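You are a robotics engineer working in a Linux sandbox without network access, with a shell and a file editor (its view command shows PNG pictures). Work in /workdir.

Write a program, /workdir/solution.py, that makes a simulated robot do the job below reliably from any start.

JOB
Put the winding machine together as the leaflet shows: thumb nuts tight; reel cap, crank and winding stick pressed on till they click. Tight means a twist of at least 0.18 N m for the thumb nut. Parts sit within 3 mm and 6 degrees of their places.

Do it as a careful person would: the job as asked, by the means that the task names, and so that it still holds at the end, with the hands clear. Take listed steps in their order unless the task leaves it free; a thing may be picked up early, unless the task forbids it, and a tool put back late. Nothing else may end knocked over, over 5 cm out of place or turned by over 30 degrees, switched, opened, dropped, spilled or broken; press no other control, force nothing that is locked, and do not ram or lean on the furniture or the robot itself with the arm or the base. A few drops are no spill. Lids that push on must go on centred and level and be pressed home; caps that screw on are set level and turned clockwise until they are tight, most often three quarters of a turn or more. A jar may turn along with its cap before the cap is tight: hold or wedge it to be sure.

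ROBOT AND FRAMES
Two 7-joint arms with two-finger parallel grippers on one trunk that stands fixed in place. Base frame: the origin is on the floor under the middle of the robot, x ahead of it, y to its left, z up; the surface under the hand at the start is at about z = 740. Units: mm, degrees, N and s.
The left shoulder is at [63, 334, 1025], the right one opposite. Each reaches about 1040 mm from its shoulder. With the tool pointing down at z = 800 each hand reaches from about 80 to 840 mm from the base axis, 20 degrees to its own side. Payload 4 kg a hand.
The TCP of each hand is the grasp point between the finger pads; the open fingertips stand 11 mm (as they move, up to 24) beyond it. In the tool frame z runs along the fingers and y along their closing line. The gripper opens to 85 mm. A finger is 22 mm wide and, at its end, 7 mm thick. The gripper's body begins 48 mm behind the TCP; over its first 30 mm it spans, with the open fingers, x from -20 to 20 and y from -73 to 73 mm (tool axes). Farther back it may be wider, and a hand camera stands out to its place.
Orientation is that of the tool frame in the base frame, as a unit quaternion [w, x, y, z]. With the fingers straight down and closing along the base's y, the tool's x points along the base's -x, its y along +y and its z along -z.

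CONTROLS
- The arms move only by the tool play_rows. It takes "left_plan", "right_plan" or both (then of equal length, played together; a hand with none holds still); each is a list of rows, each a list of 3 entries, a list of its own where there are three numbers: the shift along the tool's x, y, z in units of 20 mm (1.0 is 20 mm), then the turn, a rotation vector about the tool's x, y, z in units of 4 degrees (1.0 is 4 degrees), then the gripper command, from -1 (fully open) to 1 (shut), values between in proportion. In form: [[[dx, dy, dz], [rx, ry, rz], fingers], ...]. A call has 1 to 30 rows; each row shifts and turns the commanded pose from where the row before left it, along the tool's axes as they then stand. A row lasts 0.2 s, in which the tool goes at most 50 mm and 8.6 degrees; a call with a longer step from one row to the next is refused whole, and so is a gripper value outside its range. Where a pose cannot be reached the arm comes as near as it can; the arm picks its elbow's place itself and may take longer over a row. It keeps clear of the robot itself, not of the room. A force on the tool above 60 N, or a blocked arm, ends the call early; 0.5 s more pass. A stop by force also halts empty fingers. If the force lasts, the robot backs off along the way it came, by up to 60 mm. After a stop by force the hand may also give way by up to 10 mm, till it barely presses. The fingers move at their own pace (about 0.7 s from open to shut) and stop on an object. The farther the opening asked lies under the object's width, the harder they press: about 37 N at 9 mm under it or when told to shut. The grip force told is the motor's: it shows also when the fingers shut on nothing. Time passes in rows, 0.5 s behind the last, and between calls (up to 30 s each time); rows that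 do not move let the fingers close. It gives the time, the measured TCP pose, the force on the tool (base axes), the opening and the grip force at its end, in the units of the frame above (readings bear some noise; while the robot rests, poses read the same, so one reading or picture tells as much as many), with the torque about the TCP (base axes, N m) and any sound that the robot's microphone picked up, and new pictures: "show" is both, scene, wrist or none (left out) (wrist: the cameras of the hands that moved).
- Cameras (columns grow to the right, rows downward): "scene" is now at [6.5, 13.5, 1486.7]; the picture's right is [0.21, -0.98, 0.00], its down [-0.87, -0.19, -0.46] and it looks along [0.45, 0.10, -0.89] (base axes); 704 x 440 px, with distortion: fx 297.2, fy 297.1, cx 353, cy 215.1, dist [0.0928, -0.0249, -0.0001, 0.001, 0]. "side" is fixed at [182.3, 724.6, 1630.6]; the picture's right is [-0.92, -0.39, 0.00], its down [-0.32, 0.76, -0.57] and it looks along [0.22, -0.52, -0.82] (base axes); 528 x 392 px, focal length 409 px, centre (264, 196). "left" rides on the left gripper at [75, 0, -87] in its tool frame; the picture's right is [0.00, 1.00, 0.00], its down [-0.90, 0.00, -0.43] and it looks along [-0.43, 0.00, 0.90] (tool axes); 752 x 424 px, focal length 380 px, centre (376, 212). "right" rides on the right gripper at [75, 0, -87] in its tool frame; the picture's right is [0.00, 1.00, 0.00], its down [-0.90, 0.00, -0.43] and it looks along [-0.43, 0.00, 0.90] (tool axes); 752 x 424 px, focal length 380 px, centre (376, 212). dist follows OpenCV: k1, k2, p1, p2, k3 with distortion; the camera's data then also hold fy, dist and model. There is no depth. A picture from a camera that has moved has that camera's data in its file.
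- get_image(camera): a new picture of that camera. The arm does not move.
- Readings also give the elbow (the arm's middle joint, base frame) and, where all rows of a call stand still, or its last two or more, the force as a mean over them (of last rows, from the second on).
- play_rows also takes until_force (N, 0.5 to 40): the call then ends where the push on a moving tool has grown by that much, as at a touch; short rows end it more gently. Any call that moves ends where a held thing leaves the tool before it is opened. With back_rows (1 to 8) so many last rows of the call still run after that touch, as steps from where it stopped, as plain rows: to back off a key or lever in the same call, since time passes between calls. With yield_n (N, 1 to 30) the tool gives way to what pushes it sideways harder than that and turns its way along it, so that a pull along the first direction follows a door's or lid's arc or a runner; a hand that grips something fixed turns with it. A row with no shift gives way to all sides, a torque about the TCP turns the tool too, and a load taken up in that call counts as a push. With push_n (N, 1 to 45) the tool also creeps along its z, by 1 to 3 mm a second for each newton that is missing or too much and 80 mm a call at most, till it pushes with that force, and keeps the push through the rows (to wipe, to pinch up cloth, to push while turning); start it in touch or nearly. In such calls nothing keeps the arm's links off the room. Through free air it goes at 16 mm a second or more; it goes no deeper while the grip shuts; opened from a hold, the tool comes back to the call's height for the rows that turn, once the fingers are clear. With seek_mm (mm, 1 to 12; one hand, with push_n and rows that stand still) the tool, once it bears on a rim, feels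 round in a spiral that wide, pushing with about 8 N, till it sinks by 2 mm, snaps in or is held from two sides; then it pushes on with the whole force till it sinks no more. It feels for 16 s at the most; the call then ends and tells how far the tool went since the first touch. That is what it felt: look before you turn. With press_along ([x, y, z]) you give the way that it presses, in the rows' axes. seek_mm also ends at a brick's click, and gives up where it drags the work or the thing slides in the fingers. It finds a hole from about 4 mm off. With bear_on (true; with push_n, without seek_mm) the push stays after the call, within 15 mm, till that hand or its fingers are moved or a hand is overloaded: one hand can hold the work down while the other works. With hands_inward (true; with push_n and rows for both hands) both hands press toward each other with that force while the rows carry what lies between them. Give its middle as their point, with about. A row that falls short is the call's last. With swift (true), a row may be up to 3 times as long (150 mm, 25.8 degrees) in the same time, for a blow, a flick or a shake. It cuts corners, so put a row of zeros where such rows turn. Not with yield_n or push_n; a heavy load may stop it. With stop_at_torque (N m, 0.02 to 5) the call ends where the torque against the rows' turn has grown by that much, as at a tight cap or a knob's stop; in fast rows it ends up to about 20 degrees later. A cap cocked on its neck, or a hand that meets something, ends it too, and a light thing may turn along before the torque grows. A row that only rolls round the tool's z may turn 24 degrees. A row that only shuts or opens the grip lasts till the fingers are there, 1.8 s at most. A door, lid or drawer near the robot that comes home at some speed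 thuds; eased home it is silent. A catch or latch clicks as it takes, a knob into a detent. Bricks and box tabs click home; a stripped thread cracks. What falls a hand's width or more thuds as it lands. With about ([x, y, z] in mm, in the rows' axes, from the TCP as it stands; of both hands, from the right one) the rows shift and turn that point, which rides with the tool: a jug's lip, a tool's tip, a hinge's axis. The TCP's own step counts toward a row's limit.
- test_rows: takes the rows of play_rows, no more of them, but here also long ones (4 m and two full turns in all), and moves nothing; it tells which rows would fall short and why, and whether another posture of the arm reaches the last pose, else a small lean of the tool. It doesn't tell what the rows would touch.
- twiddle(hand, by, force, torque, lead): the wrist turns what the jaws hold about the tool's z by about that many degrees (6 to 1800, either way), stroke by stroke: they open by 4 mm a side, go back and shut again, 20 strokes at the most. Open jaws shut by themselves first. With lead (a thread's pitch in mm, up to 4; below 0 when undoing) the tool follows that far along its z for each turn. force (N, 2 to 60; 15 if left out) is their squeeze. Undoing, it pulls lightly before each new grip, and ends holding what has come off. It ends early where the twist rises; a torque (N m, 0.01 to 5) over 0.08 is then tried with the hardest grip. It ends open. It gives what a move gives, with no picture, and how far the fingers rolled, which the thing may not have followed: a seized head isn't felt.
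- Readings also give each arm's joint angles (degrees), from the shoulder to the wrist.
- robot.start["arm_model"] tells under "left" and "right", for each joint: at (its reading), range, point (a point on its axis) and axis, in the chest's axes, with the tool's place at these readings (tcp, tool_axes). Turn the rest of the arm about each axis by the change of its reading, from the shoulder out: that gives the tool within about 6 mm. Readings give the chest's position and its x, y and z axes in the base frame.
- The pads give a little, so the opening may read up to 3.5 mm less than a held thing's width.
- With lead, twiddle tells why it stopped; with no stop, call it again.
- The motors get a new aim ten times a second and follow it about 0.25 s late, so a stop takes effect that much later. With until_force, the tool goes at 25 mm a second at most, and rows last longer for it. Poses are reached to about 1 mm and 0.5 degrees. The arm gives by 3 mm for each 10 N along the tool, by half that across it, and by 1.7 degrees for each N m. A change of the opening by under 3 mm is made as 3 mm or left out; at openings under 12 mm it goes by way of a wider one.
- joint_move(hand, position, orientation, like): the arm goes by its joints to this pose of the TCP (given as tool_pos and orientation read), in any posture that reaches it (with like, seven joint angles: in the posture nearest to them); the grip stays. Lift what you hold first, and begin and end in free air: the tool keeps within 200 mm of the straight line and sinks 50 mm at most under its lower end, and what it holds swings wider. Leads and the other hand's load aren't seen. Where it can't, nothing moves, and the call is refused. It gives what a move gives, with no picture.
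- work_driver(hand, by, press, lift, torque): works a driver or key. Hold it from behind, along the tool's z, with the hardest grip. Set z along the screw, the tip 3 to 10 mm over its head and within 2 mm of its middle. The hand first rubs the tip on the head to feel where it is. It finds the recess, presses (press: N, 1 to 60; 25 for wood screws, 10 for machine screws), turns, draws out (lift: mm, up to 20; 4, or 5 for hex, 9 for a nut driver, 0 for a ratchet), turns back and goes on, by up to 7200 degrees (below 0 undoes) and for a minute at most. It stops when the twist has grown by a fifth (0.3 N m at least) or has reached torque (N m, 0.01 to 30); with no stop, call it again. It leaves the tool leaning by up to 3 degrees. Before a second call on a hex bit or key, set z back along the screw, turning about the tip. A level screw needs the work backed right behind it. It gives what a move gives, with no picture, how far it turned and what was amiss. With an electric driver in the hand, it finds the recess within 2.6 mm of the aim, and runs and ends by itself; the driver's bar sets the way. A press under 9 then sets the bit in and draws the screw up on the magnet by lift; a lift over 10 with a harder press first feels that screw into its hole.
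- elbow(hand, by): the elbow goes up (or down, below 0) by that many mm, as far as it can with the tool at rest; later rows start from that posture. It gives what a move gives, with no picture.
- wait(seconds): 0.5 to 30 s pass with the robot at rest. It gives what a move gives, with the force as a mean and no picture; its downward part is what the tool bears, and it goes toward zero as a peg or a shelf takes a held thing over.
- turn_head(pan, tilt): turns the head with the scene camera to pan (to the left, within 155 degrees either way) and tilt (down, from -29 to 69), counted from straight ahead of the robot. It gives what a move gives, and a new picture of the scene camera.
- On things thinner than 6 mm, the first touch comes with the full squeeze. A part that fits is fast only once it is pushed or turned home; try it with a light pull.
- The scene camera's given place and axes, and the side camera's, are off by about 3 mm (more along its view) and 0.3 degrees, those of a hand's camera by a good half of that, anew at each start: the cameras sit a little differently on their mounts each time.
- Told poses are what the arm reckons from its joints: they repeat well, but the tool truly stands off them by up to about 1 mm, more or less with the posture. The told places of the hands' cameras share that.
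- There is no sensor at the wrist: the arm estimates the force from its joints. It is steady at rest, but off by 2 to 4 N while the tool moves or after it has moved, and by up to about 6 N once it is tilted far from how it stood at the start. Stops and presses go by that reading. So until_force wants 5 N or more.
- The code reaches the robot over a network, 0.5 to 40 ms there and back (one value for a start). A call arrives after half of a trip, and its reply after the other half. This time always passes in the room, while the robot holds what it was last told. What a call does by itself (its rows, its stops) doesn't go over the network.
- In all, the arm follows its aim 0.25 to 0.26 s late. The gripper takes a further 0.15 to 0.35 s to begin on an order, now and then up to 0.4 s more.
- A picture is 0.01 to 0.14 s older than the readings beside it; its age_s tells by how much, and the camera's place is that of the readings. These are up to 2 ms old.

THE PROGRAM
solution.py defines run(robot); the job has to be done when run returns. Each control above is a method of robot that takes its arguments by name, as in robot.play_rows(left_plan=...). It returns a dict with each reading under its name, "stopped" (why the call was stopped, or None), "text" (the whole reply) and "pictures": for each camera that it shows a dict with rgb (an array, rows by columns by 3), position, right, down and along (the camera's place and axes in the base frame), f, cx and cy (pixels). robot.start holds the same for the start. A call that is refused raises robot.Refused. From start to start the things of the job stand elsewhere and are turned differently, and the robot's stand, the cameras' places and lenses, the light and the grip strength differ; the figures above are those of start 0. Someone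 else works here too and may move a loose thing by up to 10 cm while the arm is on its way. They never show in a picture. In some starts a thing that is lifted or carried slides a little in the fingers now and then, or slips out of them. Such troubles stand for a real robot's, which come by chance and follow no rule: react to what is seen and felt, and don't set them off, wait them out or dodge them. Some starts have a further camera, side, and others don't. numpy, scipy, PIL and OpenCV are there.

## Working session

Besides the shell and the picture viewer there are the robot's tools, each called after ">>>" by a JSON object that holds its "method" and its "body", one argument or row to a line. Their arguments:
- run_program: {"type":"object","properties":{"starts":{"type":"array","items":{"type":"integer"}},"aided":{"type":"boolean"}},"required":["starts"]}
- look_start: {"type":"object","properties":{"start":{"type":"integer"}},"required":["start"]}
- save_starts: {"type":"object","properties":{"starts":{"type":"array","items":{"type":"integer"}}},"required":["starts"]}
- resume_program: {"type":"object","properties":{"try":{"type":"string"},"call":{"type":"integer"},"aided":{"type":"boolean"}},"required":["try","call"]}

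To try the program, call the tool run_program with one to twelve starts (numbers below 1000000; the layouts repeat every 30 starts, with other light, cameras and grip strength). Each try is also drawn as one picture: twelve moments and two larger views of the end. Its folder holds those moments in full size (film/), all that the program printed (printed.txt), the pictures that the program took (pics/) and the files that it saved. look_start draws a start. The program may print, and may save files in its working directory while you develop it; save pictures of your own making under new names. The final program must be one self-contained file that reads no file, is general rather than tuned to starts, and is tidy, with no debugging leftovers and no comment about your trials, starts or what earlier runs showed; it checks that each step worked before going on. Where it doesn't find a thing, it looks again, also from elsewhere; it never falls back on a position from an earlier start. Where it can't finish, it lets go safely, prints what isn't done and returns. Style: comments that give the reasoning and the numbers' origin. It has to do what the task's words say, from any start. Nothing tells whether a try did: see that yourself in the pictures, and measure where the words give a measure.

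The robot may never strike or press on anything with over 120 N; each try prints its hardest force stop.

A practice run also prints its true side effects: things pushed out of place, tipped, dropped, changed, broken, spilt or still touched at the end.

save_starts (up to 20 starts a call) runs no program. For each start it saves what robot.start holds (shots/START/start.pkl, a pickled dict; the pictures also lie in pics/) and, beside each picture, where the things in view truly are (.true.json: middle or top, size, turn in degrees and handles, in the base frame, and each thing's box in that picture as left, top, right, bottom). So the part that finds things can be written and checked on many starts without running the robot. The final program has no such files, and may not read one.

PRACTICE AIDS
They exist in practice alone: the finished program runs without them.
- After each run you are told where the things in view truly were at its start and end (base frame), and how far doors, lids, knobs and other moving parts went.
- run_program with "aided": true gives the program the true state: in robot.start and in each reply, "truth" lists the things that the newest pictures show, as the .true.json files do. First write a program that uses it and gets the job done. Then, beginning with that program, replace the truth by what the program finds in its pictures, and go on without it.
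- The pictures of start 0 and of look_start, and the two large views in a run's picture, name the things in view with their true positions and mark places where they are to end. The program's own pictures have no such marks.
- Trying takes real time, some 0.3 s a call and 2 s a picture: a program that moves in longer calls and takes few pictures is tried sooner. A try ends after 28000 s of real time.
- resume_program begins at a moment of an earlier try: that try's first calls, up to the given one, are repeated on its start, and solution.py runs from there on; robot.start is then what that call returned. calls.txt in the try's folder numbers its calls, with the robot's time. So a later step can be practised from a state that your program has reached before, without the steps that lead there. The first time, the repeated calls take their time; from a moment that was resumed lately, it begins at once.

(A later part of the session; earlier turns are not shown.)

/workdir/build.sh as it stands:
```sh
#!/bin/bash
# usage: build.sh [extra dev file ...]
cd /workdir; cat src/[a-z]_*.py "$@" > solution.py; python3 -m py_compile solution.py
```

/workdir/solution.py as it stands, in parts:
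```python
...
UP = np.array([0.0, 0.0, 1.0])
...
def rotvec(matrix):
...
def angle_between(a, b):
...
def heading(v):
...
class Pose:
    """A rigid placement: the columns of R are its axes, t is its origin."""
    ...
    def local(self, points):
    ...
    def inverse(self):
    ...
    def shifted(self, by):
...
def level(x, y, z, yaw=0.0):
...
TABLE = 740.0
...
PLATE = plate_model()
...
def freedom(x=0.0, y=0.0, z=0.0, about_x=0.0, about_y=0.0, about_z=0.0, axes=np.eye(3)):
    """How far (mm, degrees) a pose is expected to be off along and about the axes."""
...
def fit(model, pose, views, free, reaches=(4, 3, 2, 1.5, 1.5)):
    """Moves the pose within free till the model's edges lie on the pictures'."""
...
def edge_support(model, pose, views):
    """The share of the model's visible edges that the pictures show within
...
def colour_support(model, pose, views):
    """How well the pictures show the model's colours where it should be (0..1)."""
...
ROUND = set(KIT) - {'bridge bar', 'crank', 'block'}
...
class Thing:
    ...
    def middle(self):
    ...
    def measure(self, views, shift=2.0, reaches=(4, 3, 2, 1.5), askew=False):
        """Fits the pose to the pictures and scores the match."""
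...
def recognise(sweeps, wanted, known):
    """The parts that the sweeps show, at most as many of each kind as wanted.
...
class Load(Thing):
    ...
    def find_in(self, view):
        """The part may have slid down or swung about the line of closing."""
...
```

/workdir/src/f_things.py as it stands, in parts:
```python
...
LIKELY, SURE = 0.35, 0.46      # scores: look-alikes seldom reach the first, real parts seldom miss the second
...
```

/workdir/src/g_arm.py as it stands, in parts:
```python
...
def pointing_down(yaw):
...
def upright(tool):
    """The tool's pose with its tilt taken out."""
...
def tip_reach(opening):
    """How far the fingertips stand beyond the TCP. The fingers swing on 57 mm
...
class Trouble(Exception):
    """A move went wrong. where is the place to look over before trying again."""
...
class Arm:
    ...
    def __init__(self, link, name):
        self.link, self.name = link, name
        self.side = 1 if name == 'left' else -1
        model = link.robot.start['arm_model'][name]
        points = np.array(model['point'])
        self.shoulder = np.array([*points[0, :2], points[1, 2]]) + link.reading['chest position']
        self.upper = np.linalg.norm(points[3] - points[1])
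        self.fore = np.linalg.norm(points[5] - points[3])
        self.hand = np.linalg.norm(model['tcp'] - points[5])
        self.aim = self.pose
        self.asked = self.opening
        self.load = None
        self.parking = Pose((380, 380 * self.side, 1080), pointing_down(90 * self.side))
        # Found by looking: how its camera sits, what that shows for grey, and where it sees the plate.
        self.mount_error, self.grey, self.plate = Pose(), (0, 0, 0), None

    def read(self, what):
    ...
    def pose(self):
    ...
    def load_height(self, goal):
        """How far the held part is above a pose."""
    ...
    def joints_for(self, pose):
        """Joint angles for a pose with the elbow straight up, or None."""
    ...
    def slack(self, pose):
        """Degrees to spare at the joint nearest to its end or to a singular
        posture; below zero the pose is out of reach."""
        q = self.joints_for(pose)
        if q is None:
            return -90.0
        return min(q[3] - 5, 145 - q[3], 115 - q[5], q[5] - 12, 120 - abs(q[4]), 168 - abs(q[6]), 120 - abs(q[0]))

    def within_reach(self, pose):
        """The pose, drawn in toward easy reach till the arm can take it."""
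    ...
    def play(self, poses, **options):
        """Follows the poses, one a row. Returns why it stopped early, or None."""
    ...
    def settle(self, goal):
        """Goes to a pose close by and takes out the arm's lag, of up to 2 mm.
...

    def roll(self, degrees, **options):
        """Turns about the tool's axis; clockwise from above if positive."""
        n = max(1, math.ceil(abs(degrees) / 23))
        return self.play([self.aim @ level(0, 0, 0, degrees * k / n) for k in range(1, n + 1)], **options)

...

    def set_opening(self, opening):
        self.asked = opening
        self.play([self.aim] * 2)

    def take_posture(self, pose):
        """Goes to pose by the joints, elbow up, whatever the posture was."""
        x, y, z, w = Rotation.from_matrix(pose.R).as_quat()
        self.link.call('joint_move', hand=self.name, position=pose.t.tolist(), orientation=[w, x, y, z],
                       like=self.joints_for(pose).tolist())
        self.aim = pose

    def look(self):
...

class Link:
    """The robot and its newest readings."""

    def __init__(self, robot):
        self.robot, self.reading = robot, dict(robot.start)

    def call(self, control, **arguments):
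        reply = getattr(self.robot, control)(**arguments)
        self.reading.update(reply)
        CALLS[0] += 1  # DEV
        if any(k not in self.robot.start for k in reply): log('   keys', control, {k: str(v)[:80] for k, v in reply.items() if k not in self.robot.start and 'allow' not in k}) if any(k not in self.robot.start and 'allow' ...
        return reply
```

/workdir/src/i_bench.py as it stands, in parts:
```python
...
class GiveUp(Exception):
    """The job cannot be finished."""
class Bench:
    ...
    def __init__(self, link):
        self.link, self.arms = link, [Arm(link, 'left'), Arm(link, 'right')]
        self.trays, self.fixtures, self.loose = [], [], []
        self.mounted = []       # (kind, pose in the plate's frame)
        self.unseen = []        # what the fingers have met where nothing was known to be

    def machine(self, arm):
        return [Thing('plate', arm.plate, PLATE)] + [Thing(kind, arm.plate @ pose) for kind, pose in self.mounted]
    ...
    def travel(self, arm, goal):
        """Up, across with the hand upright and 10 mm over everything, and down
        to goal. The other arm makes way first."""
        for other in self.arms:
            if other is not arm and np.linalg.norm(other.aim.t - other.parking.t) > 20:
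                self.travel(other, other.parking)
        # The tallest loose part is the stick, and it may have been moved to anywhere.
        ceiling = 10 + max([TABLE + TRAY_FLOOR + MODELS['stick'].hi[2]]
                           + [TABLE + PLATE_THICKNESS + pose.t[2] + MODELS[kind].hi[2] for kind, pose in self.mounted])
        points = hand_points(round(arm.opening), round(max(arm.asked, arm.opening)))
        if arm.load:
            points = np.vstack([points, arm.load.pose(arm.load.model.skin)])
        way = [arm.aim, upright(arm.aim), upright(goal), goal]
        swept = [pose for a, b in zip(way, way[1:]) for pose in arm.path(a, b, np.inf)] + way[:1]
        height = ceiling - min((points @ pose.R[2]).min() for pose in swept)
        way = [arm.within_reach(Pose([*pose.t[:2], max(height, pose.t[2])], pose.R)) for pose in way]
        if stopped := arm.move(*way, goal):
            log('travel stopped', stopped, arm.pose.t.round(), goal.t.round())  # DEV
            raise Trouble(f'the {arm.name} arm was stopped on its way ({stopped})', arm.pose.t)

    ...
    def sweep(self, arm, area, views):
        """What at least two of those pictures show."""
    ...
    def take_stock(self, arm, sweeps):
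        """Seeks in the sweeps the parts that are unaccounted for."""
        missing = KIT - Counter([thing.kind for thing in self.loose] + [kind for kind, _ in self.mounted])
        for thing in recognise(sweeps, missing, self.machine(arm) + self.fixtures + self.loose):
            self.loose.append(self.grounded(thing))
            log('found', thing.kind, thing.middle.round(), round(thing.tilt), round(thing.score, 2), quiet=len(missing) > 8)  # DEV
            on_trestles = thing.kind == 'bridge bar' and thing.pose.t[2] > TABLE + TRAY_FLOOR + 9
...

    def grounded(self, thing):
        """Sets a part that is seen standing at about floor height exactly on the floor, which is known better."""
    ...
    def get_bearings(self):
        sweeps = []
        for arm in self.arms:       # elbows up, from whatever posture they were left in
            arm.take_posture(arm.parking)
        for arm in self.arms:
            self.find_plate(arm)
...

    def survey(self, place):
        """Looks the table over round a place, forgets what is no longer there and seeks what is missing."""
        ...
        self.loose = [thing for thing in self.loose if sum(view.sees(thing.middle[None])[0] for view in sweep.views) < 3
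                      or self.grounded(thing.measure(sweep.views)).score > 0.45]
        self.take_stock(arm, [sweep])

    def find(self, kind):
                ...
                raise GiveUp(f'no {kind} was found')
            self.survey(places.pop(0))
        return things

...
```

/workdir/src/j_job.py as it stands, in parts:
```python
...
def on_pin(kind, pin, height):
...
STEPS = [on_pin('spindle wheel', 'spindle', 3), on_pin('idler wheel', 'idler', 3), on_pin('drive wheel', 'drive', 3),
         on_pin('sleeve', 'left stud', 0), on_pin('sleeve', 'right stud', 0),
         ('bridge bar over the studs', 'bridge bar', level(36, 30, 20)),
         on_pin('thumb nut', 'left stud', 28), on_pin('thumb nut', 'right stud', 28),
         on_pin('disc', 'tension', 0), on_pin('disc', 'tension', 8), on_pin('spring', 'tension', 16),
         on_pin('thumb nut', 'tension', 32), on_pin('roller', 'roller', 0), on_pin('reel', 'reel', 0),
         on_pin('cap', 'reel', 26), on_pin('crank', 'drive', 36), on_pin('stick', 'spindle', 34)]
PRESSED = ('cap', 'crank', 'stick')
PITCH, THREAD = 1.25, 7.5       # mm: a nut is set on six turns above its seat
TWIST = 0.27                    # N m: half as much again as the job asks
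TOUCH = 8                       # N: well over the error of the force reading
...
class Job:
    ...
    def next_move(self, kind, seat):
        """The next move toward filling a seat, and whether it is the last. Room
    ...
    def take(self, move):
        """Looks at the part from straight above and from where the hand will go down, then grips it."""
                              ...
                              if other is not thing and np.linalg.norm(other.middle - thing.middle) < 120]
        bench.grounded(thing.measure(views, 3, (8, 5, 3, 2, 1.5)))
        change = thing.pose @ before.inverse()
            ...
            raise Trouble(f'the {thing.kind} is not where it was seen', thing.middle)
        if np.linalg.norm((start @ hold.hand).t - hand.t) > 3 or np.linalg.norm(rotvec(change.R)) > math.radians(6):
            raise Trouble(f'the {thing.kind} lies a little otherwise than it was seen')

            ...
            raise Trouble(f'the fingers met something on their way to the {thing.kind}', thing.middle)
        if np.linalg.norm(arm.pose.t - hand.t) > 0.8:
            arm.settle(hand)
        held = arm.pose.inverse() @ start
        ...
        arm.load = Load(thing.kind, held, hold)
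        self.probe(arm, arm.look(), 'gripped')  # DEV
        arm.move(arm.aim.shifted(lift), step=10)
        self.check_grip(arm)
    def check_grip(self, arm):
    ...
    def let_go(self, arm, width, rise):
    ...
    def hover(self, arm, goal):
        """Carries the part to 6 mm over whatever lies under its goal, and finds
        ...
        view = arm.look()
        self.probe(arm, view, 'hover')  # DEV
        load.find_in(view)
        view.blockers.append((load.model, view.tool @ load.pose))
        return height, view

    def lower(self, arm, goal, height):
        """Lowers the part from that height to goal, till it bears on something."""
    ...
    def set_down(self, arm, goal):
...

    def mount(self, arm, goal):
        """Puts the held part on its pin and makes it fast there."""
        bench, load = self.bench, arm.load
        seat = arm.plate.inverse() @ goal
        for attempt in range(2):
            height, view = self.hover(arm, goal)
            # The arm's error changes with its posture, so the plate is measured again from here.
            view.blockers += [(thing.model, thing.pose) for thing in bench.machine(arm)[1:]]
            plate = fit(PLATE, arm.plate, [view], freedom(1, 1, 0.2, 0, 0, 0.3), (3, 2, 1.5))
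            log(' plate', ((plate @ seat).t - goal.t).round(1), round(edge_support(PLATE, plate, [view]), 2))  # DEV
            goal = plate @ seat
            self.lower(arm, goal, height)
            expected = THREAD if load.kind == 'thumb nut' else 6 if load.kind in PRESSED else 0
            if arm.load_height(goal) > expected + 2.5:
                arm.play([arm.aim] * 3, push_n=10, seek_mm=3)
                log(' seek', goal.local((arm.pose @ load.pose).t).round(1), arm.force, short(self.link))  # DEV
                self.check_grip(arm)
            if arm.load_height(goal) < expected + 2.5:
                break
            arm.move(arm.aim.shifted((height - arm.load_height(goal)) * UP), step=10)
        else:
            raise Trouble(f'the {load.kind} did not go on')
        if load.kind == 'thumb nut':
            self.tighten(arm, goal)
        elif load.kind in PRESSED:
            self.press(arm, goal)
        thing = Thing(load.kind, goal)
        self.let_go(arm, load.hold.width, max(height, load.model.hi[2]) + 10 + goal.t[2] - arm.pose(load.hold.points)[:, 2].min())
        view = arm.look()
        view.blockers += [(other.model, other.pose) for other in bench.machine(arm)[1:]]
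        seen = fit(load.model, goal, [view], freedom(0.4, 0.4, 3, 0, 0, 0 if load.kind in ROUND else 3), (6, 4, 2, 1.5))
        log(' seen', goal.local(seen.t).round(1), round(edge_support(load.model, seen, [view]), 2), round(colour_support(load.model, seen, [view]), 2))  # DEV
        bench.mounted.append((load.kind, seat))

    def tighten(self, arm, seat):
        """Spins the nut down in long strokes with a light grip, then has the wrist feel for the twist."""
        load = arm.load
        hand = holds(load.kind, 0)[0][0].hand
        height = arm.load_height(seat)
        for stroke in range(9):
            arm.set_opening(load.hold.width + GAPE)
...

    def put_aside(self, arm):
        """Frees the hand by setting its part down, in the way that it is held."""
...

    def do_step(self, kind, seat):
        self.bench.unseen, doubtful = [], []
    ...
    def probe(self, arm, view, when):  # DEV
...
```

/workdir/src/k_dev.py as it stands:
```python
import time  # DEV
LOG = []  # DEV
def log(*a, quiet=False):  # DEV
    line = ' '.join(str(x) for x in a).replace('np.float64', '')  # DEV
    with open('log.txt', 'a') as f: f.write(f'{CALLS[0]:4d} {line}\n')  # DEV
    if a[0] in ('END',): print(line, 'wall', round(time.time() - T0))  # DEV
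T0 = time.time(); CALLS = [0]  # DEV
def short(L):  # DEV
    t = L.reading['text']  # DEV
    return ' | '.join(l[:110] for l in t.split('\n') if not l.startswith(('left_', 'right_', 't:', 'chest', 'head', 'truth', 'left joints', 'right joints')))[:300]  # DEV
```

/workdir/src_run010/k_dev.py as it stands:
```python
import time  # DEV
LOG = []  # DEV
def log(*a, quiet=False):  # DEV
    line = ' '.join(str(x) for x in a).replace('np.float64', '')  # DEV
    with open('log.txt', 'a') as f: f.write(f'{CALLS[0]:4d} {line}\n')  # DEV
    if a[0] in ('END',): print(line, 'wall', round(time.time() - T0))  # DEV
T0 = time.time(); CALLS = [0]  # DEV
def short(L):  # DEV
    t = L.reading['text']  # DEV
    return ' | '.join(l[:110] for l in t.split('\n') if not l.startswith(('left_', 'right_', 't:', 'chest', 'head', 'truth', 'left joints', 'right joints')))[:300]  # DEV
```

```bash
cd /workdir; ls shots/1 shots/1/pics; python3 mont.py 5 0.45 $(for s in 1 2 4 6 7 9 11 13 15 17 19 21 24 26 29; do ls shots/$s/pics/*scene.png; done)
```

```text
shots/1:
pics
start.pkl

shots/1/pics:
000_left.json
000_left.png
000_left.true.json
000_right.json
000_right.png
000_right.true.json
000_scene.json
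000_scene.png
000_scene.true.json
000_side.json
000_side.png
000_side.true.json
```

View /tmp/m.png

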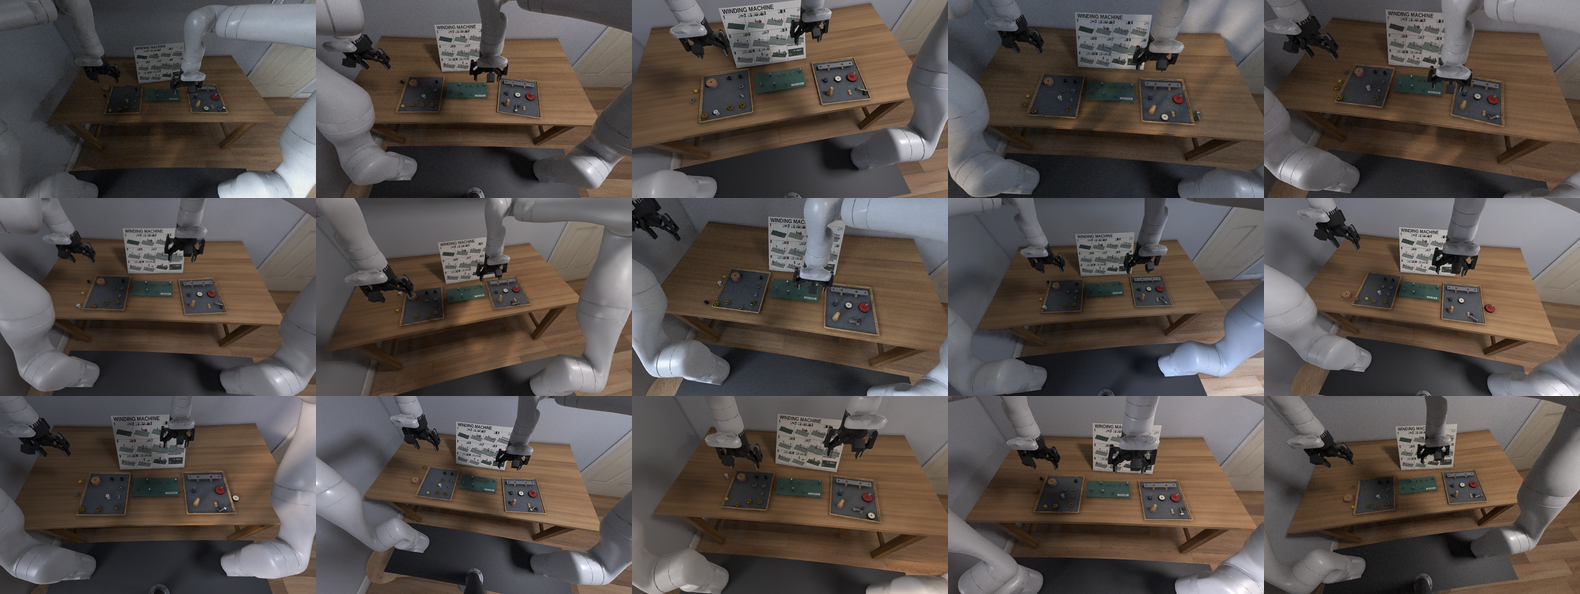

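```bash
cd /workdir; python3 - <<'E'
def sub(f,a,b):
    s=open(f).read(); assert s.count(a)==1,(f,a,s.count(a)); open(f,'w').write(s.replace(a,b))
f='src/g_arm.py'
sub(f,"""        self.parking = Pose((380, 380 * self.side, 1080), pointing_down(90 * self.side))
""","""        self.barred = []        # poses that the arm has failed to reach
        # Far enough out for the other arm to work anywhere within its reach.
        self.parking = Pose((330, 600 * self.side, 1080), pointing_down(90 * self.side))
""")
sub(f,"""        if q is None:
            return -90.0
""","""        if q is None or any(np.linalg.norm(pose.t - other.t) < 130 and np.trace(pose.R.T @ other.R) > 2.5
                            for other in self.barred):      # within 41 degrees
            return -90.0
""")
s=open(f).read(); i=s.index("    def roll(self"); j=s.index("    def set_opening"); s=s[:i]+s[j:]
i=s.index("class Link"); s=s[:i]+'''class Link:
    """The robot, its newest readings and the number of clicks heard so far."""

    def __init__(self, robot):
        self.robot, self.reading, self.clicks = robot, dict(robot.start), 0

    def call(self, control, **arguments):
        reply = getattr(self.robot, control)(**arguments)
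        self.reading.update(reply)
        self.clicks += any(sound in str(reply.get('heard')) for sound in ('click', 'snap'))
        CALLS[0] += 1  # DEV
        if reply.get('heard'): log('   HEARD', reply['heard'])  # DEV
        return reply
'''
open(f,'w').write(s)
sub(f,'''        """Goes to pose by the joints, elbow up, whatever the posture was."""
        x, y, z, w = Rotation.from_matrix(pose.R).as_quat()
        self.link.call('joint_move', hand=self.name, position=pose.t.tolist(), orientation=[w, x, y, z],
                       like=self.joints_for(pose).tolist())
        self.aim = pose
''','''        """Goes to pose by the joints, elbow up, whatever the posture was. Tells whether it could."""
        x, y, z, w = Rotation.from_matrix(pose.R).as_quat()
        try:
            stopped = self.link.call('joint_move', hand=self.name, position=pose.t.tolist(), orientation=[w, x, y, z],
                                     like=self.joints_for(pose).tolist())['stopped']
        except self.link.robot.Refused as e:
            log('joint_move refused', e)  # DEV
            return False
        self.aim = self.pose if stopped else pose
        return not stopped
''')
f='src/i_bench.py'
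sub(f,"""        self.unseen = []        # what the fingers have met where nothing was known to be
""","""        self.unseen = []        # what the fingers have met where nothing was known to be
        self.mistaken = []      # doubtful finds that a closer look has not borne out
""")
sub(f,"""            log('travel stopped', stopped, arm.pose.t.round(), goal.t.round())  # DEV
""","""            log('travel stopped', stopped, arm.pose.t.round(), goal.t.round(), short(self.link))  # DEV
            arm.barred.append(goal)
""")
sub(f,"recognise(sweeps, missing, self.machine(arm) + self.fixtures + self.loose)","recognise(sweeps, missing, self.machine(arm) + self.fixtures + self.loose + self.mistaken)")
sub(f,"""            arm.take_posture(arm.parking)
""","""            if not any(arm.take_posture(Pose((x, y * arm.side, 1080), pointing_down(yaw * arm.side)))
                       for x, y in ((330, 600), (380, 380), (480, 200)) for yaw in (90, 0, 180)):
                raise GiveUp(f'the {arm.name} arm cannot take its working posture')
""")
sub(f,"self.grounded(thing.measure(sweep.views)).score > 0.45]","self.grounded(thing.measure(sweep.views)).score > LIKELY]")
sub(f,"""            self.survey(places.pop(0))
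""","""            if len(places) == 3:    # the close look may have been the one that erred
                self.mistaken = []
            self.survey(places.pop(0))
""")
sub(f,"log('found', thing.kind, thing.middle.round(), round(thing.tilt), round(thing.score, 2), quiet=len(missing) > 8)","(len(missing) < 8 or thing.score < .5 or thing.tilt > 3) and log('found', thing.kind, thing.middle.round(), round(thing.tilt), round(thing.score, 2))")

f='src/j_job.py'
sub(f,"on_pin('thumb nut', 'tension', 32)","on_pin('thumb nut', 'tension', 31)")
sub(f,"on_pin('cap', 'reel', 26), on_pin('crank', 'drive', 36), on_pin('stick', 'spindle', 34)]","on_pin('cap', 'reel', 28), on_pin('crank', 'drive', 41), on_pin('stick', 'spindle', 42)]")
s=open(f).read()
i=s.index("        bench.grounded(thing.measure(views, 3"); j=s.index("        if np.linalg.norm((start @ hold.hand).t")
s=s[:i]+'''        doubtful = thing.score < SURE
        there = (thing.measure(views, 3, (8, 5, 3, 2, 1.5)).score > LIKELY
                 and edge_support(thing.model, thing.pose, views[1:]) > 0.35)
        sup = [round(edge_support(thing.model, thing.pose, [v]), 2) for v in views]  # DEV
        change = bench.grounded(thing).pose @ before.inverse()
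        start = change @ move.start
        log(' see', round(thing.score, 2), sup, (start.t - move.start.t).round(1), np.degrees(rotvec(change.R)).round(1), true(self.link, thing))  # DEV
        if not there:
            bench.loose.remove(thing)
            bench.mistaken += [thing] * doubtful
            raise Trouble(f'the {thing.kind} is not where it was seen', thing.middle)
'''+s[j:]
s=s.replace("        if np.linalg.norm(arm.pose.t - hand.t) > 0.8:\n","        if not stopped and np.linalg.norm(arm.pose.t - hand.t) > 0.8:\n")
s=s.replace("        self.probe(arm, arm.look(), 'gripped')  # DEV\n","")
s=s.replace("        self.probe(arm, view, 'hover')  # DEV\n","")
s=s.replace("        load.find_in(view)\n","        load.find_in(view)\n        log('   hover', arm.opening, true(self.link, Thing(load.kind, view.tool @ load.pose)))  # DEV\n")
i=s.index("    def mount(self"); j=s.index("    def put_aside")
s=s[:i]+'''    def mount(self, arm, goal):
        """Puts the held part on its pin, makes it fast there and checks it."""
        bench, load, clicks = self.bench, arm.load, self.link.clicks
        seat = arm.plate.inverse() @ goal
        # How high it may come to bear and yet be on the pin. The pin's top is 8 mm or more over any seat.
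        limit = THREAD + 3 if load.kind == 'thumb nut' else 6.5 if load.kind in PRESSED else 3.5
        for _ in range(3):
            height, view = self.hover(arm, goal)
            # The arm's error changes with its posture, so the plate is measured again from here.
            view.blockers += [(thing.model, thing.pose) for thing in bench.machine(arm)[1:]]
            plate = fit(PLATE, arm.plate, [view], freedom(1, 1, 0.2, 0, 0, 0.3), (3, 2, 1.5))
            log(' plate', ((plate @ seat).t - goal.t).round(1), round(edge_support(PLATE, plate, [view]), 2))  # DEV
            goal = plate @ seat
            self.lower(arm, goal, height)
            if arm.load_height(goal) > limit:
                arm.play([arm.aim] * 3, push_n=10, seek_mm=3)
                log(' seek', goal.local((arm.pose @ load.pose).t).round(1), arm.force, short(self.link))  # DEV
                self.check_grip(arm)
            if arm.load_height(goal) < limit:
                break
            arm.move(arm.aim.shifted((height - arm.load_height(goal)) * UP), step=10)
        else:
            raise Trouble(f'the {load.kind} did not go on')
        if load.kind == 'thumb nut':
            self.tighten(arm, goal)
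        elif load.kind in PRESSED:
            # Beyond 25 N a part slides in the fingers; the stick alone is tall enough to bear on the palm then.
            self.press(arm, (15, 25, 35, 45) if load.kind == 'stick' else (15, 25), clicks)
        thing, over = Thing(load.kind, goal), max(height, load.model.hi[2]) + 10
        self.let_go(arm, load.hold.width, goal.t[2] + over - arm.pose(load.hold.points)[:, 2].min())
        if load.kind in PRESSED and self.link.clicks == clicks:
            self.press_from_above(arm, thing, clicks)
        self.inspect(arm, thing)
        if load.kind in PRESSED and self.link.clicks == clicks:
            bench.loose.append(thing)
            raise Trouble(f'the {load.kind} did not click')
        bench.mounted.append((load.kind, seat))

    def inspect(self, arm, thing):
        """Checks that a part is on its seat, from the other side too if the first
        look leaves doubt. One picture gives a height to within about 3 mm."""
        seat = thing.pose
        for yaw in (None, 90, 180):
            if yaw:
                R = pointing_down(yaw * arm.side)
                self.bench.travel(arm, arm.within_reach(Pose(thing.middle + 90 * UP - 20 * R[:, 0], R)))
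            view = arm.look()
            view.blockers += [(other.model, other.pose) for other in self.bench.machine(arm)[1:]]
            seen = fit(thing.model, seat, [view], freedom(0.4, 0.4, 3, 0, 0, 0 if thing.kind in ROUND else 3),
                       (6, 4, 2, 1.5))
            log(' seen', seat.local(seen.t).round(1), round(heading((seat.R.T @ seen.R)[:, 0]), 1), round(edge_support(thing.model, seen, [view]), 2), round(colour_support(thing.model, seen, [view]), 2), 'seat', true(self.link, thing))  # DEV
            if edge_support(thing.model, seen, [view]) > 0.45 and abs(seen.t[2] - seat.t[2]) < 4:
                return
        self.bench.loose.append(thing)      # if it is there after all, it will be put on afresh
        raise Trouble(f'the {thing.kind} is not seen on its seat')

    def tighten(self, arm, seat):
        """Screws the held nut down till the wrist feels the twist. A twist that
        comes before most of the thread is used up is not the seat's."""
        rolled = 0
        for degrees in (1800, 720, 360, 360):
            reply = self.link.call('twiddle', hand=arm.name, by=degrees, force=15, torque=TWIST, lead=PITCH)
            arm.aim, rolled = arm.pose, rolled + reply['fingers rolled']
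            log('  twiddle', seat.local((arm.pose @ arm.load.pose).t).round(1), arm.opening, short(self.link), self.link.reading['t'])  # DEV
            if 'torque asked' in str(reply['stopped']) and rolled / 360 * PITCH > THREAD - 2:
                self.probe_nut(arm, seat)  # DEV
                return
        raise GiveUp('a thumb nut did not get tight')

    def press(self, arm, forces, clicks):
        """Pushes harder and harder till there is a click, giving way sideways so that the push stays straight."""
        for force in forces:
            if self.link.clicks == clicks:
                p0 = arm.pose.t  # DEV
                arm.play([arm.aim] * 8, push_n=force, yield_n=4)
                log('  press', force, (arm.pose.t - p0).round(1), arm.force, short(self.link))  # DEV

    def press_from_above(self, arm, thing, clicks):
        """Presses a part that sits on its pin with the tips of the shut fingers."""
        top = thing.pose(thing.model.solids[0].hi[2] * UP)
        above = Pose(top + (tip_reach(0) + 8) * UP, upright(arm.aim).R)
        clear = arm.aim
        arm.set_opening(0)
        arm.settle(above)
        arm.move(arm.aim.shifted(-9 * UP), step=2.5, until_force=TOUCH)
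        log('  top', (arm.pose.t - above.t + 8 * UP).round(1), arm.force)  # DEV
        self.press(arm, (30, 45, 45), clicks)
        arm.move(clear, step=15)
        arm.set_opening(50)

'''+s[j:]
i=s.index("    def do_step")
s=s[:i]+'''    def free_hands(self):
        for arm in self.bench.arms:
            if arm.load:
                self.check_grip(arm)
                self.put_aside(arm)

    def do_step(self, kind, seat):
        self.bench.unseen, self.bench.mistaken, doubtful = [], [], None
        for arm in self.bench.arms:
            arm.barred = []
        for _ in range(10):
            try:
                self.free_hands()
                if doubtful is not None:
                    place, doubtful = doubtful, None
                    self.bench.survey(place)
                move, direct = self.next_move(kind, seat)
                log('>', kind, move.arm.name, 'direct' if direct else 'prepare', 'worth', round(move.worth, 1), 'tilt', round(move.thing.tilt), 'hand', move.hold.hand.t.round(1), round(angle_between(move.hold.hand.R[:, 2], -UP)), 't', self.link.reading['t'])  # DEV
                self.take(move)
                if direct:
                    return self.mount(move.arm, move.goal)
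                self.set_down(move.arm, move.goal)
            except Trouble as trouble:
                print(f'Trying again: {trouble}.')
                log('TROUBLE', trouble)  # DEV
                doubtful = doubtful if trouble.where is None else trouble.where
        raise GiveUp(f'the {kind} could not be fitted')

    def withdraw(self):
        """Leaves nothing in the hands and takes them clear of the work."""
        for arm in sorted(self.bench.arms, key=lambda arm: arm.pose.t[2]):
            try:
                if arm.load:
                    self.put_aside(arm)
            except (GiveUp, Trouble):
                if arm.load:        # then it is left on whatever lies beneath
                    arm.move(arm.aim.shifted((TABLE - arm.aim.t[2]) * UP), step=4, until_force=TOUCH)
                    self.let_go(arm, arm.load.hold.width, 80)
            try:
                self.bench.travel(arm, arm.parking)
            except Trouble as trouble:
                print(f'Could not withdraw: {trouble}.')

    def probe_nut(self, arm, seat):  # DEV
        if 'truth' not in self.link.robot.start or hasattr(self, 'probed'): return  # DEV
        self.probed = True; arm.set_opening(0); t0 = arm.read('torque')[2]; R0 = arm.pose.R; o = []  # DEV
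        for k in range(7):  # DEV
            if k: arm.play([arm.aim @ level(0, 0, 0, -0.7)] * 3)  # DEV
            arm.look(); near = min(self.link.reading['truth'], key=lambda t: np.linalg.norm(np.array(t['centre']) - seat.t - 7 * UP))  # DEV
            o.append((round(arm.read('torque')[2] - t0, 2), round(heading((R0.T @ arm.pose.R)[:, 0]), 1), near.get('turn')))  # DEV
        log('  PROBE', o, near)  # DEV
        r = self.link.call('twiddle', hand=arm.name, by=360, force=15, torque=TWIST, lead=PITCH); arm.aim = arm.pose; log('  again', short(self.link))  # DEV


def run(robot):
    job, done = Job(robot), 0
    try:
        job.bench.get_bearings()
        for _, kind, seat in STEPS:
            job.do_step(kind, seat)
            done += 1
    except (GiveUp, Trouble, robot.Refused) as reason:
        print(f'Stopped: {reason}. Not done: ' + '; '.join(name for name, _, _ in STEPS[done:]) + '.')
    job.withdraw()
    log('END', done, job.link.reading['t'])  # DEV
'''
s=s.replace("PITCH, THREAD = 1.25, 7.5       # mm: a nut is set on six turns above its seat","PITCH, THREAD = 1.25, 7.0       # mm: the studs' pitch, and how far over its seat a nut is set on")
open(f,'w').write(s)
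open('src/k_dev.py','a').write('''
def true(L, thing):  # DEV
    T = L.reading.get('truth')  # DEV
    if not T: return ''  # DEV
    t = min(T, key=lambda t: np.linalg.norm(np.array(t['centre']) - thing.middle))  # DEV
    return f"TRUE {t['name'][-6:]} {(np.array(t['centre']) - thing.middle).round(1)} " + ' '.join(f'{k}={t[k]}' for k in ('tilt',) if k in t)  # DEV
''')
E
python3 -c "
import pickle;T=pickle.load(open('/workdir/truth30.pkl','rb'));print([t for t in T[12] if 'crank' in t['name']], T[0][0])"; ./build.sh; grep -n "DEV" solution.py | wc -l
```

```text
[{'name': 'hand crank', 'centre': [328.0, -422.0, 754.0], 'size': [54.0, 20.0, 36.0], 'yaw': 43.0, 'tilt': 100, 'foot_top_z': [741.0, 768.0]}] {'name': 'drive wheel', 'centre': [430.0, -332.0, 768.0], 'size': [56.0, 56.0, 47.0], 'yaw': -89.0, 'tilt': 0, 'foot_top_z': [745.0, 792.0]}
51
```

```bash
cd /workdir; python3 - <<'E'
def sub(f,a,b):
    s=open(f).read(); assert s.count(a)==1,(f,a,s.count(a)); open(f,'w').write(s.replace(a,b))
f='src/j_job.py'
sub(f,"near.get('turn')","near.get('yaw')")
sub('src/k_dev.py',"('tilt',) if k in t","('tilt', 'yaw') if k in t and (t['tilt'] if k == 'tilt' else 'crank' in t['name'] or 'bar' in t['name'])")
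sub(f,'''        self.inspect(arm, thing)
        if load.kind in PRESSED and self.link.clicks == clicks:
            bench.loose.append(thing)
            raise Trouble(f'the {load.kind} did not click')
        bench.mounted''','''        if load.kind in PRESSED + ('thumb nut',): self.is_seen(arm, thing, (None,))  # DEV
        if not (self.link.clicks > clicks if load.kind in PRESSED
                else load.kind == 'thumb nut' or self.is_seen(arm, thing)):
            bench.loose.append(thing)       # if it is there, it will be put on afresh
            raise Trouble(f'the {load.kind} is not home')
        bench.mounted''')
sub(f,'''    def inspect(self, arm, thing):
        """Checks that a part is on its seat, from the other side too if the first
        look leaves doubt. One picture gives a height to within about 3 mm."""
        seat = thing.pose
        for yaw in (None, 90, 180):''','''    def is_seen(self, arm, thing, yaws=(None, 90, 180)):
        """Whether a part shows on its seat, from here or else from another side.
        One picture gives a height to within about 3 mm."""
        seat = thing.pose
        for yaw in yaws:''')
sub(f,'''                return
        self.bench.loose.append(thing)      # if it is there after all, it will be put on afresh
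        raise Trouble(f'the {thing.kind} is not seen on its seat')
''','''                return True
        return False
''')
E
./build.sh; python3 -m pyflakes solution.py 2>/dev/null | head
```

```text
(no output)
```

>>> {"method": "run_program", "body": {
  "starts": [90,91,92,93,94,95,96,97,98,102,103,106],
  "aided": true
}}

```text
start 90: the program ran to its end; ended at 1270 s after 409 calls; force stops 0; side effects: none; picture: runs/011_start90/film.png
truly, at the start (base frame, mm): drive wheel middle [431.0, -332.0, 768.0], turned -89.0 degrees; idler wheel middle [429.0, -252.0, 752.0], turned -89.0 degrees; spindle wheel middle [427.0, -182.0, 768.0], turned -89.0 degrees; spacer sleeve middle [391.0, 534.0, 750.0], turned 127.0 degrees; spacer sleeve middle [526.0, 272.0, 755.0], turned -91.0 degrees; bridge bar middle [519.0, -255.0, 761.0], turned -89.0 degrees; tension disc middle [462.0, 333.0, 749.0], turned -91.0 degrees; tension disc middle [461.0, 273.0, 749.0], turned -91.0 degrees; tension spring middle [401.0, 274.0, 753.0], turned -91.0 degrees; strip reel middle [509.0, 423.0, 758.0], turned -91.0 degrees; guide roller middle [463.0, 528.0, 752.0], turned 5.0 degrees; thumb nut middle [321.0, 388.0, 752.0], turned 74.0 degrees; thumb nut middle [342.0, 335.0, 752.0], turned -91.0 degrees; thumb nut middle [341.0, 275.0, 752.0], turned -91.0 degrees; reel cap middle [429.0, 424.0, 753.0], turned -91.0 degrees; hand crank middle [304.0, -346.0, 754.0], turned -69.0 degrees
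truly, at the end (base frame, mm): drive wheel middle [507.0, -15.0, 776.0], turned -89.0 degrees; idler wheel middle [507.0, 33.0, 760.0], turned -89.0 degrees; spindle wheel middle [507.0, 64.0, 776.0], turned -89.0 degrees; spacer sleeve middle [507.0, -61.0, 760.0], turned 127.0 degrees; spacer sleeve middle [507.0, 110.0, 760.0], turned -90.0 degrees; bridge bar middle [507.0, 25.0, 774.0], turned 90.0 degrees; tension disc middle [439.0, 95.0, 754.0], turned -91.0 degrees; tension disc middle [439.0, 95.0, 762.0], turned -91.0 degrees; tension spring middle [439.0, 95.0, 774.0], turned -121.0 degrees; strip reel middle [452.0, 165.0, 763.0], turned -91.0 degrees; guide roller middle [434.0, 30.0, 762.0], turned 5.0 degrees; thumb nut middle [439.0, 95.0, 788.0], turned -21.0 degrees; thumb nut middle [507.0, -62.0, 785.0], turned -103.0 degrees; thumb nut middle [507.0, 110.0, 785.0], turned -97.0 degrees; reel cap middle [452.0, 165.0, 786.0], turned -90.0 degrees; hand crank middle [367.0, 355.0, 754.0], turned -92.0 degrees
Trying again: the right arm was stopped on its way (the arm fell short).
Trying again: the right arm was stopped on its way (the arm fell short).
Trying again: the right arm was stopped on its way (the arm fell short).
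Trying again: the right arm was stopped on its way (the arm fell short).
Trying again: the right arm was stopped on its way (the arm fell short).
Trying again: the right arm was stopped on its way (the arm fell short).
Trying again: the right arm was stopped on its way (the arm fell short).
Trying again: the right arm was stopped on its way (the arm fell short).
Trying again: the right arm was stopped on its way (the arm fell short).
Stopped: the crank could not be fitted. Not done: crank on the drive pin; stick on the spindle pin.
Could not withdraw: the right arm was stopped on its way (the arm fell short).
Could not withdraw: the right arm was stopped on its way (the arm fell short).
END 15 1269.7 wall 3316

start 91: the simulator could not run this start; take another

start 92: the program ran to its end; ended at 1312 s after 433 calls; force stops 0; side effects: none; picture: runs/011_start92/film.png
truly, at the start (base frame, mm): drive wheel middle [475.0, -357.0, 768.0], turned -99.0 degrees; idler wheel middle [487.0, -278.0, 752.0], turned -99.0 degrees; spindle wheel middle [498.0, -209.0, 768.0], turned -99.0 degrees; spacer sleeve middle [584.0, 514.0, 750.0], turned -91.0 degrees; spacer sleeve middle [590.0, 277.0, 755.0], turned -89.0 degrees; bridge bar middle [575.0, -297.0, 761.0], turned -99.0 degrees; tension disc middle [517.0, 523.0, 744.0], turned -55.0 degrees; tension disc middle [525.0, 276.0, 749.0], turned -89.0 degrees; tension spring middle [465.0, 276.0, 753.0], turned -89.0 degrees; strip reel middle [568.0, 427.0, 758.0], turned -89.0 degrees; guide roller middle [464.0, 336.0, 757.0], turned -89.0 degrees; thumb nut middle [403.0, 395.0, 752.0], turned -89.0 degrees; thumb nut middle [404.0, 335.0, 752.0], turned -89.0 degrees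; thumb nut middle [405.0, 275.0, 752.0], turned -89.0 degrees; reel cap middle [396.0, 452.0, 753.0], turned -117.0 degrees; hand crank middle [388.0, -262.0, 754.0], turned -9.0 degrees
truly, at the end (base frame, mm): drive wheel middle [557.0, -16.0, 777.0], turned -99.0 degrees; idler wheel middle [557.0, 32.0, 760.0], turned -100.0 degrees; spindle wheel middle [557.0, 64.0, 776.0], turned -100.0 degrees; spacer sleeve middle [557.0, -62.0, 760.0], turned -93.0 degrees; spacer sleeve middle [557.0, 110.0, 760.0], turned -91.0 degrees; bridge bar middle [557.0, 25.0, 774.0], turned 90.0 degrees; tension disc middle [488.0, 95.0, 762.0], turned -55.0 degrees; tension disc middle [488.0, 95.0, 754.0], turned -89.0 degrees; strip reel middle [502.0, 166.0, 763.0], turned -89.0 degrees; guide roller middle [484.0, 31.0, 762.0], turned -90.0 degrees; thumb nut middle [557.0, 110.0, 785.0], turned -99.0 degrees; thumb nut middle [489.0, 95.0, 788.0], turned -98.0 degrees; thumb nut middle [557.0, -62.0, 785.0], turned -100.0 degrees; reel cap middle [502.0, 165.0, 786.0], turned -117.0 degrees; hand crank middle [558.0, -33.0, 808.0], turned -89.0 degrees; winding stick middle [557.0, 64.0, 823.0], turned -101.0 degrees
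END 17 1311.9 wall 3442

start 93: the program ran to its end; ended at 1486 s after 515 calls; force stops 0; side effects: none; picture: runs/011_start93/film.png
truly, at the start (base frame, mm): drive wheel middle [628.0, -471.0, 768.0], turned -87.0 degrees; idler wheel middle [623.0, -391.0, 752.0], turned -87.0 degrees; spindle wheel middle [620.0, -321.0, 768.0], turned -87.0 degrees; spacer sleeve middle [616.0, 385.0, 750.0], turned 97.0 degrees; spacer sleeve middle [759.0, 128.0, 755.0], turned -88.0 degrees; bridge bar middle [714.0, -391.0, 761.0], turned -87.0 degrees; tension disc middle [692.0, 186.0, 749.0], turned -88.0 degrees; tension disc middle [694.0, 126.0, 749.0], turned -88.0 degrees; tension spring middle [634.0, 124.0, 753.0], turned -88.0 degrees; strip reel middle [734.0, 277.0, 758.0], turned -88.0 degrees; guide roller middle [588.0, 366.0, 750.0], turned -178.0 degrees; thumb nut middle [562.0, 242.0, 752.0], turned 151.0 degrees; thumb nut middle [572.0, 182.0, 752.0], turned -88.0 degrees; thumb nut middle [574.0, 122.0, 752.0], turned -88.0 degrees; reel cap middle [654.0, 274.0, 753.0], turned -88.0 degrees; hand crank middle [517.0, -419.0, 754.0], turned 18.0 degrees
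truly, at the end (base frame, mm): drive wheel middle [708.0, -166.0, 777.0], turned -83.0 degrees; idler wheel middle [708.0, -118.0, 760.0], turned -87.0 degrees; spindle wheel middle [708.0, -86.0, 776.0], turned -83.0 degrees; spacer sleeve middle [708.0, -212.0, 760.0], turned 130.0 degrees; spacer sleeve middle [708.0, -40.0, 760.0], turned -103.0 degrees; bridge bar middle [707.0, -125.0, 774.0], turned 90.0 degrees; tension disc middle [639.0, -54.0, 762.0], turned -88.0 degrees; tension disc middle [639.0, -55.0, 754.0], turned -88.0 degrees; tension spring middle [639.0, -54.0, 774.0], turned -119.0 degrees; strip reel middle [652.0, 16.0, 763.0], turned -88.0 degrees; guide roller middle [636.0, -120.0, 762.0], turned -122.0 degrees; thumb nut middle [639.0, -55.0, 788.0], turned 141.0 degrees; thumb nut middle [708.0, -212.0, 785.0], turned -90.0 degrees; thumb nut middle [707.0, -40.0, 785.0], turned -98.0 degrees; reel cap middle [652.0, 15.0, 786.0], turned -79.0 degrees; hand crank middle [708.0, -183.0, 808.0], turned -90.0 degrees
Trying again: the crank lies a little otherwise than it was seen.
Trying again: the crank lies a little otherwise than it was seen.
END 17 1485.9 wall 3984

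start 94: the program did not end by itself; ended at 54 s after 35 calls; force stops 0; side effects: none; picture: runs/011_start94/film.png
truly, at the start (base frame, mm): drive wheel middle [466.0, -440.0, 768.0], turned -93.0 degrees; idler wheel middle [470.0, -360.0, 752.0], turned -93.0 degrees; spindle wheel middle [473.0, -291.0, 768.0], turned -93.0 degrees; spacer sleeve middle [586.0, 238.0, 755.0], turned -88.0 degrees; spacer sleeve middle [587.0, 178.0, 755.0], turned -88.0 degrees; bridge bar middle [559.0, -370.0, 761.0], turned -93.0 degrees; tension disc middle [482.0, 427.0, 744.0], turned -160.0 degrees; tension disc middle [522.0, 177.0, 749.0], turned -88.0 degrees; tension spring middle [462.0, 175.0, 753.0], turned -88.0 degrees; strip reel middle [563.0, 328.0, 758.0], turned -88.0 degrees; guide roller middle [383.0, 298.0, 757.0], turned -102.0 degrees; thumb nut middle [378.0, 355.0, 752.0], turned 45.0 degrees; thumb nut middle [401.0, 234.0, 752.0], turned -88.0 degrees; thumb nut middle [402.0, 174.0, 752.0], turned -88.0 degrees; reel cap middle [535.0, 412.0, 748.0], turned 156.0 degrees; hand crank middle [372.0, -456.0, 754.0], turned -114.0 degrees
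truly, at the end (base frame, mm): drive wheel middle [466.0, -440.0, 768.0], turned -93.0 degrees; idler wheel middle [470.0, -360.0, 752.0], turned -93.0 degrees; spindle wheel middle [473.0, -291.0, 768.0], turned -93.0 degrees; spacer sleeve middle [586.0, 238.0, 755.0], turned -88.0 degrees; spacer sleeve middle [587.0, 178.0, 755.0], turned -88.0 degrees; bridge bar middle [559.0, -370.0, 761.0], turned -93.0 degrees; tension disc middle [482.0, 427.0, 744.0], turned -160.0 degrees; tension disc middle [522.0, 177.0, 749.0], turned -88.0 degrees; tension spring middle [462.0, 175.0, 753.0], turned -88.0 degrees; strip reel middle [563.0, 328.0, 758.0], turned -88.0 degrees; guide roller middle [383.0, 298.0, 757.0], turned -102.0 degrees; thumb nut middle [378.0, 355.0, 752.0], turned 45.0 degrees; thumb nut middle [401.0, 234.0, 752.0], turned -88.0 degrees; thumb nut middle [402.0, 174.0, 752.0], turned -88.0 degrees; reel cap middle [535.0, 412.0, 748.0], turned 156.0 degrees; hand crank middle [372.0, -456.0, 754.0], turned -114.0 degrees

start 95: the simulator could not run this start; take another

start 96: the simulator could not run this start; take another

start 97: the program ran to its end; ended at 1510 s after 502 calls; force stops 0; side effects: none; picture: runs/011_start97/film.png
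truly, at the start (base frame, mm): drive wheel middle [522.0, -298.0, 768.0], turned -96.0 degrees; idler wheel middle [531.0, -218.0, 752.0], turned -96.0 degrees; spindle wheel middle [539.0, -149.0, 768.0], turned -96.0 degrees; spacer sleeve middle [632.0, 390.0, 755.0], turned -90.0 degrees; spacer sleeve middle [632.0, 330.0, 755.0], turned -90.0 degrees; bridge bar middle [620.0, -233.0, 761.0], turned -96.0 degrees; tension disc middle [614.0, 573.0, 744.0], turned 59.0 degrees; tension disc middle [567.0, 330.0, 749.0], turned -90.0 degrees; tension spring middle [507.0, 330.0, 753.0], turned -90.0 degrees; strip reel middle [612.0, 480.0, 758.0], turned -90.0 degrees; guide roller middle [507.0, 390.0, 757.0], turned -90.0 degrees; thumb nut middle [491.0, 571.0, 747.0], turned 132.0 degrees; thumb nut middle [426.0, 520.0, 752.0], turned 83.0 degrees; thumb nut middle [447.0, 330.0, 752.0], turned -90.0 degrees; reel cap middle [537.0, 571.0, 748.0], turned 58.0 degrees; hand crank middle [426.0, -292.0, 754.0], turned 117.0 degrees
truly, at the end (base frame, mm): drive wheel middle [607.0, 34.0, 777.0], turned -56.0 degrees; idler wheel middle [607.0, 82.0, 760.0], turned -97.0 degrees; spindle wheel middle [607.0, 113.0, 776.0], turned -97.0 degrees; spacer sleeve middle [607.0, 159.0, 760.0], turned -89.0 degrees; spacer sleeve middle [607.0, -12.0, 760.0], turned -91.0 degrees; bridge bar middle [607.0, 73.0, 774.0], turned 90.0 degrees; tension disc middle [539.0, 145.0, 762.0], turned 59.0 degrees; tension disc middle [539.0, 145.0, 754.0], turned -90.0 degrees; strip reel middle [553.0, 215.0, 763.0], turned -90.0 degrees; guide roller middle [535.0, 79.0, 762.0], turned -105.0 degrees; thumb nut middle [539.0, 145.0, 788.0], turned 114.0 degrees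; thumb nut middle [607.0, 160.0, 785.0], turned 73.0 degrees; thumb nut middle [607.0, -12.0, 785.0], turned -99.0 degrees; reel cap middle [552.0, 215.0, 786.0], turned 61.0 degrees; hand crank middle [606.0, 16.0, 808.0], turned -92.0 degrees; winding stick middle [607.0, 113.0, 823.0], turned -98.0 degrees
Trying again: the right arm was stopped on its way (stopped in row 11 (right hand): the held thing left the tool; the commanded pose is now the measured one).
Trying again: the drive wheel slipped out of the fingers.
Trying again: the right arm was stopped on its way (the arm fell short).
END 17 1510.0 wall 4193

start 98: the program did not end by itself; ended at 68 s after 35 calls; force stops 0; side effects: none; picture: runs/011_start98/film.png
truly, at the start (base frame, mm): drive wheel middle [478.0, -293.0, 768.0], turned -103.0 degrees; idler wheel middle [377.0, -301.0, 752.0], turned 175.0 degrees; spindle wheel middle [512.0, -147.0, 768.0], turned -103.0 degrees; spacer sleeve middle [584.0, 383.0, 755.0], turned -90.0 degrees; spacer sleeve middle [584.0, 323.0, 755.0], turned -90.0 degrees; bridge bar middle [582.0, -241.0, 761.0], turned -103.0 degrees; tension disc middle [579.0, 575.0, 744.0], turned 164.0 degrees; tension disc middle [519.0, 323.0, 749.0], turned -90.0 degrees; tension spring middle [459.0, 323.0, 753.0], turned -90.0 degrees; strip reel middle [512.0, 578.0, 753.0], turned 128.0 degrees; guide roller middle [396.0, 563.0, 750.0], turned 176.0 degrees; thumb nut middle [399.0, 443.0, 752.0], turned -90.0 degrees; thumb nut middle [399.0, 383.0, 752.0], turned -90.0 degrees; thumb nut middle [399.0, 323.0, 752.0], turned -90.0 degrees; reel cap middle [397.0, 502.0, 753.0], turned 93.0 degrees; hand crank middle [397.0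, -203.0, 754.0], turned -31.0 degrees
truly, at the end (base frame, mm): drive wheel middle [478.0, -293.0, 768.0], turned -103.0 degrees; idler wheel middle [377.0, -301.0, 752.0], turned 175.0 degrees; spindle wheel middle [512.0, -147.0, 768.0], turned -103.0 degrees; spacer sleeve middle [584.0, 383.0, 755.0], turned -90.0 degrees; spacer sleeve middle [584.0, 323.0, 755.0], turned -90.0 degrees; bridge bar middle [582.0, -241.0, 761.0], turned -103.0 degrees; tension disc middle [579.0, 575.0, 744.0], turned 164.0 degrees; tension disc middle [519.0, 323.0, 749.0], turned -90.0 degrees; tension spring middle [459.0, 323.0, 753.0], turned -90.0 degrees; strip reel middle [512.0, 578.0, 753.0], turned 128.0 degrees; guide roller middle [396.0, 563.0, 750.0], turned 176.0 degrees; thumb nut middle [399.0, 443.0, 752.0], turned -90.0 degrees; thumb nut middle [399.0, 383.0, 752.0], turned -90.0 degrees; thumb nut middle [399.0, 323.0, 752.0], turned -90.0 degrees; reel cap middle [397.0, 502.0, 753.0], turned 93.0 degrees; hand crank middle [397.0, -203.0, 754.0], turned -31.0 degrees

start 102: the simulator could not run this start; take another

start 103: the simulator could not run this start; take another

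start 106: the simulator could not run this start; take another
```

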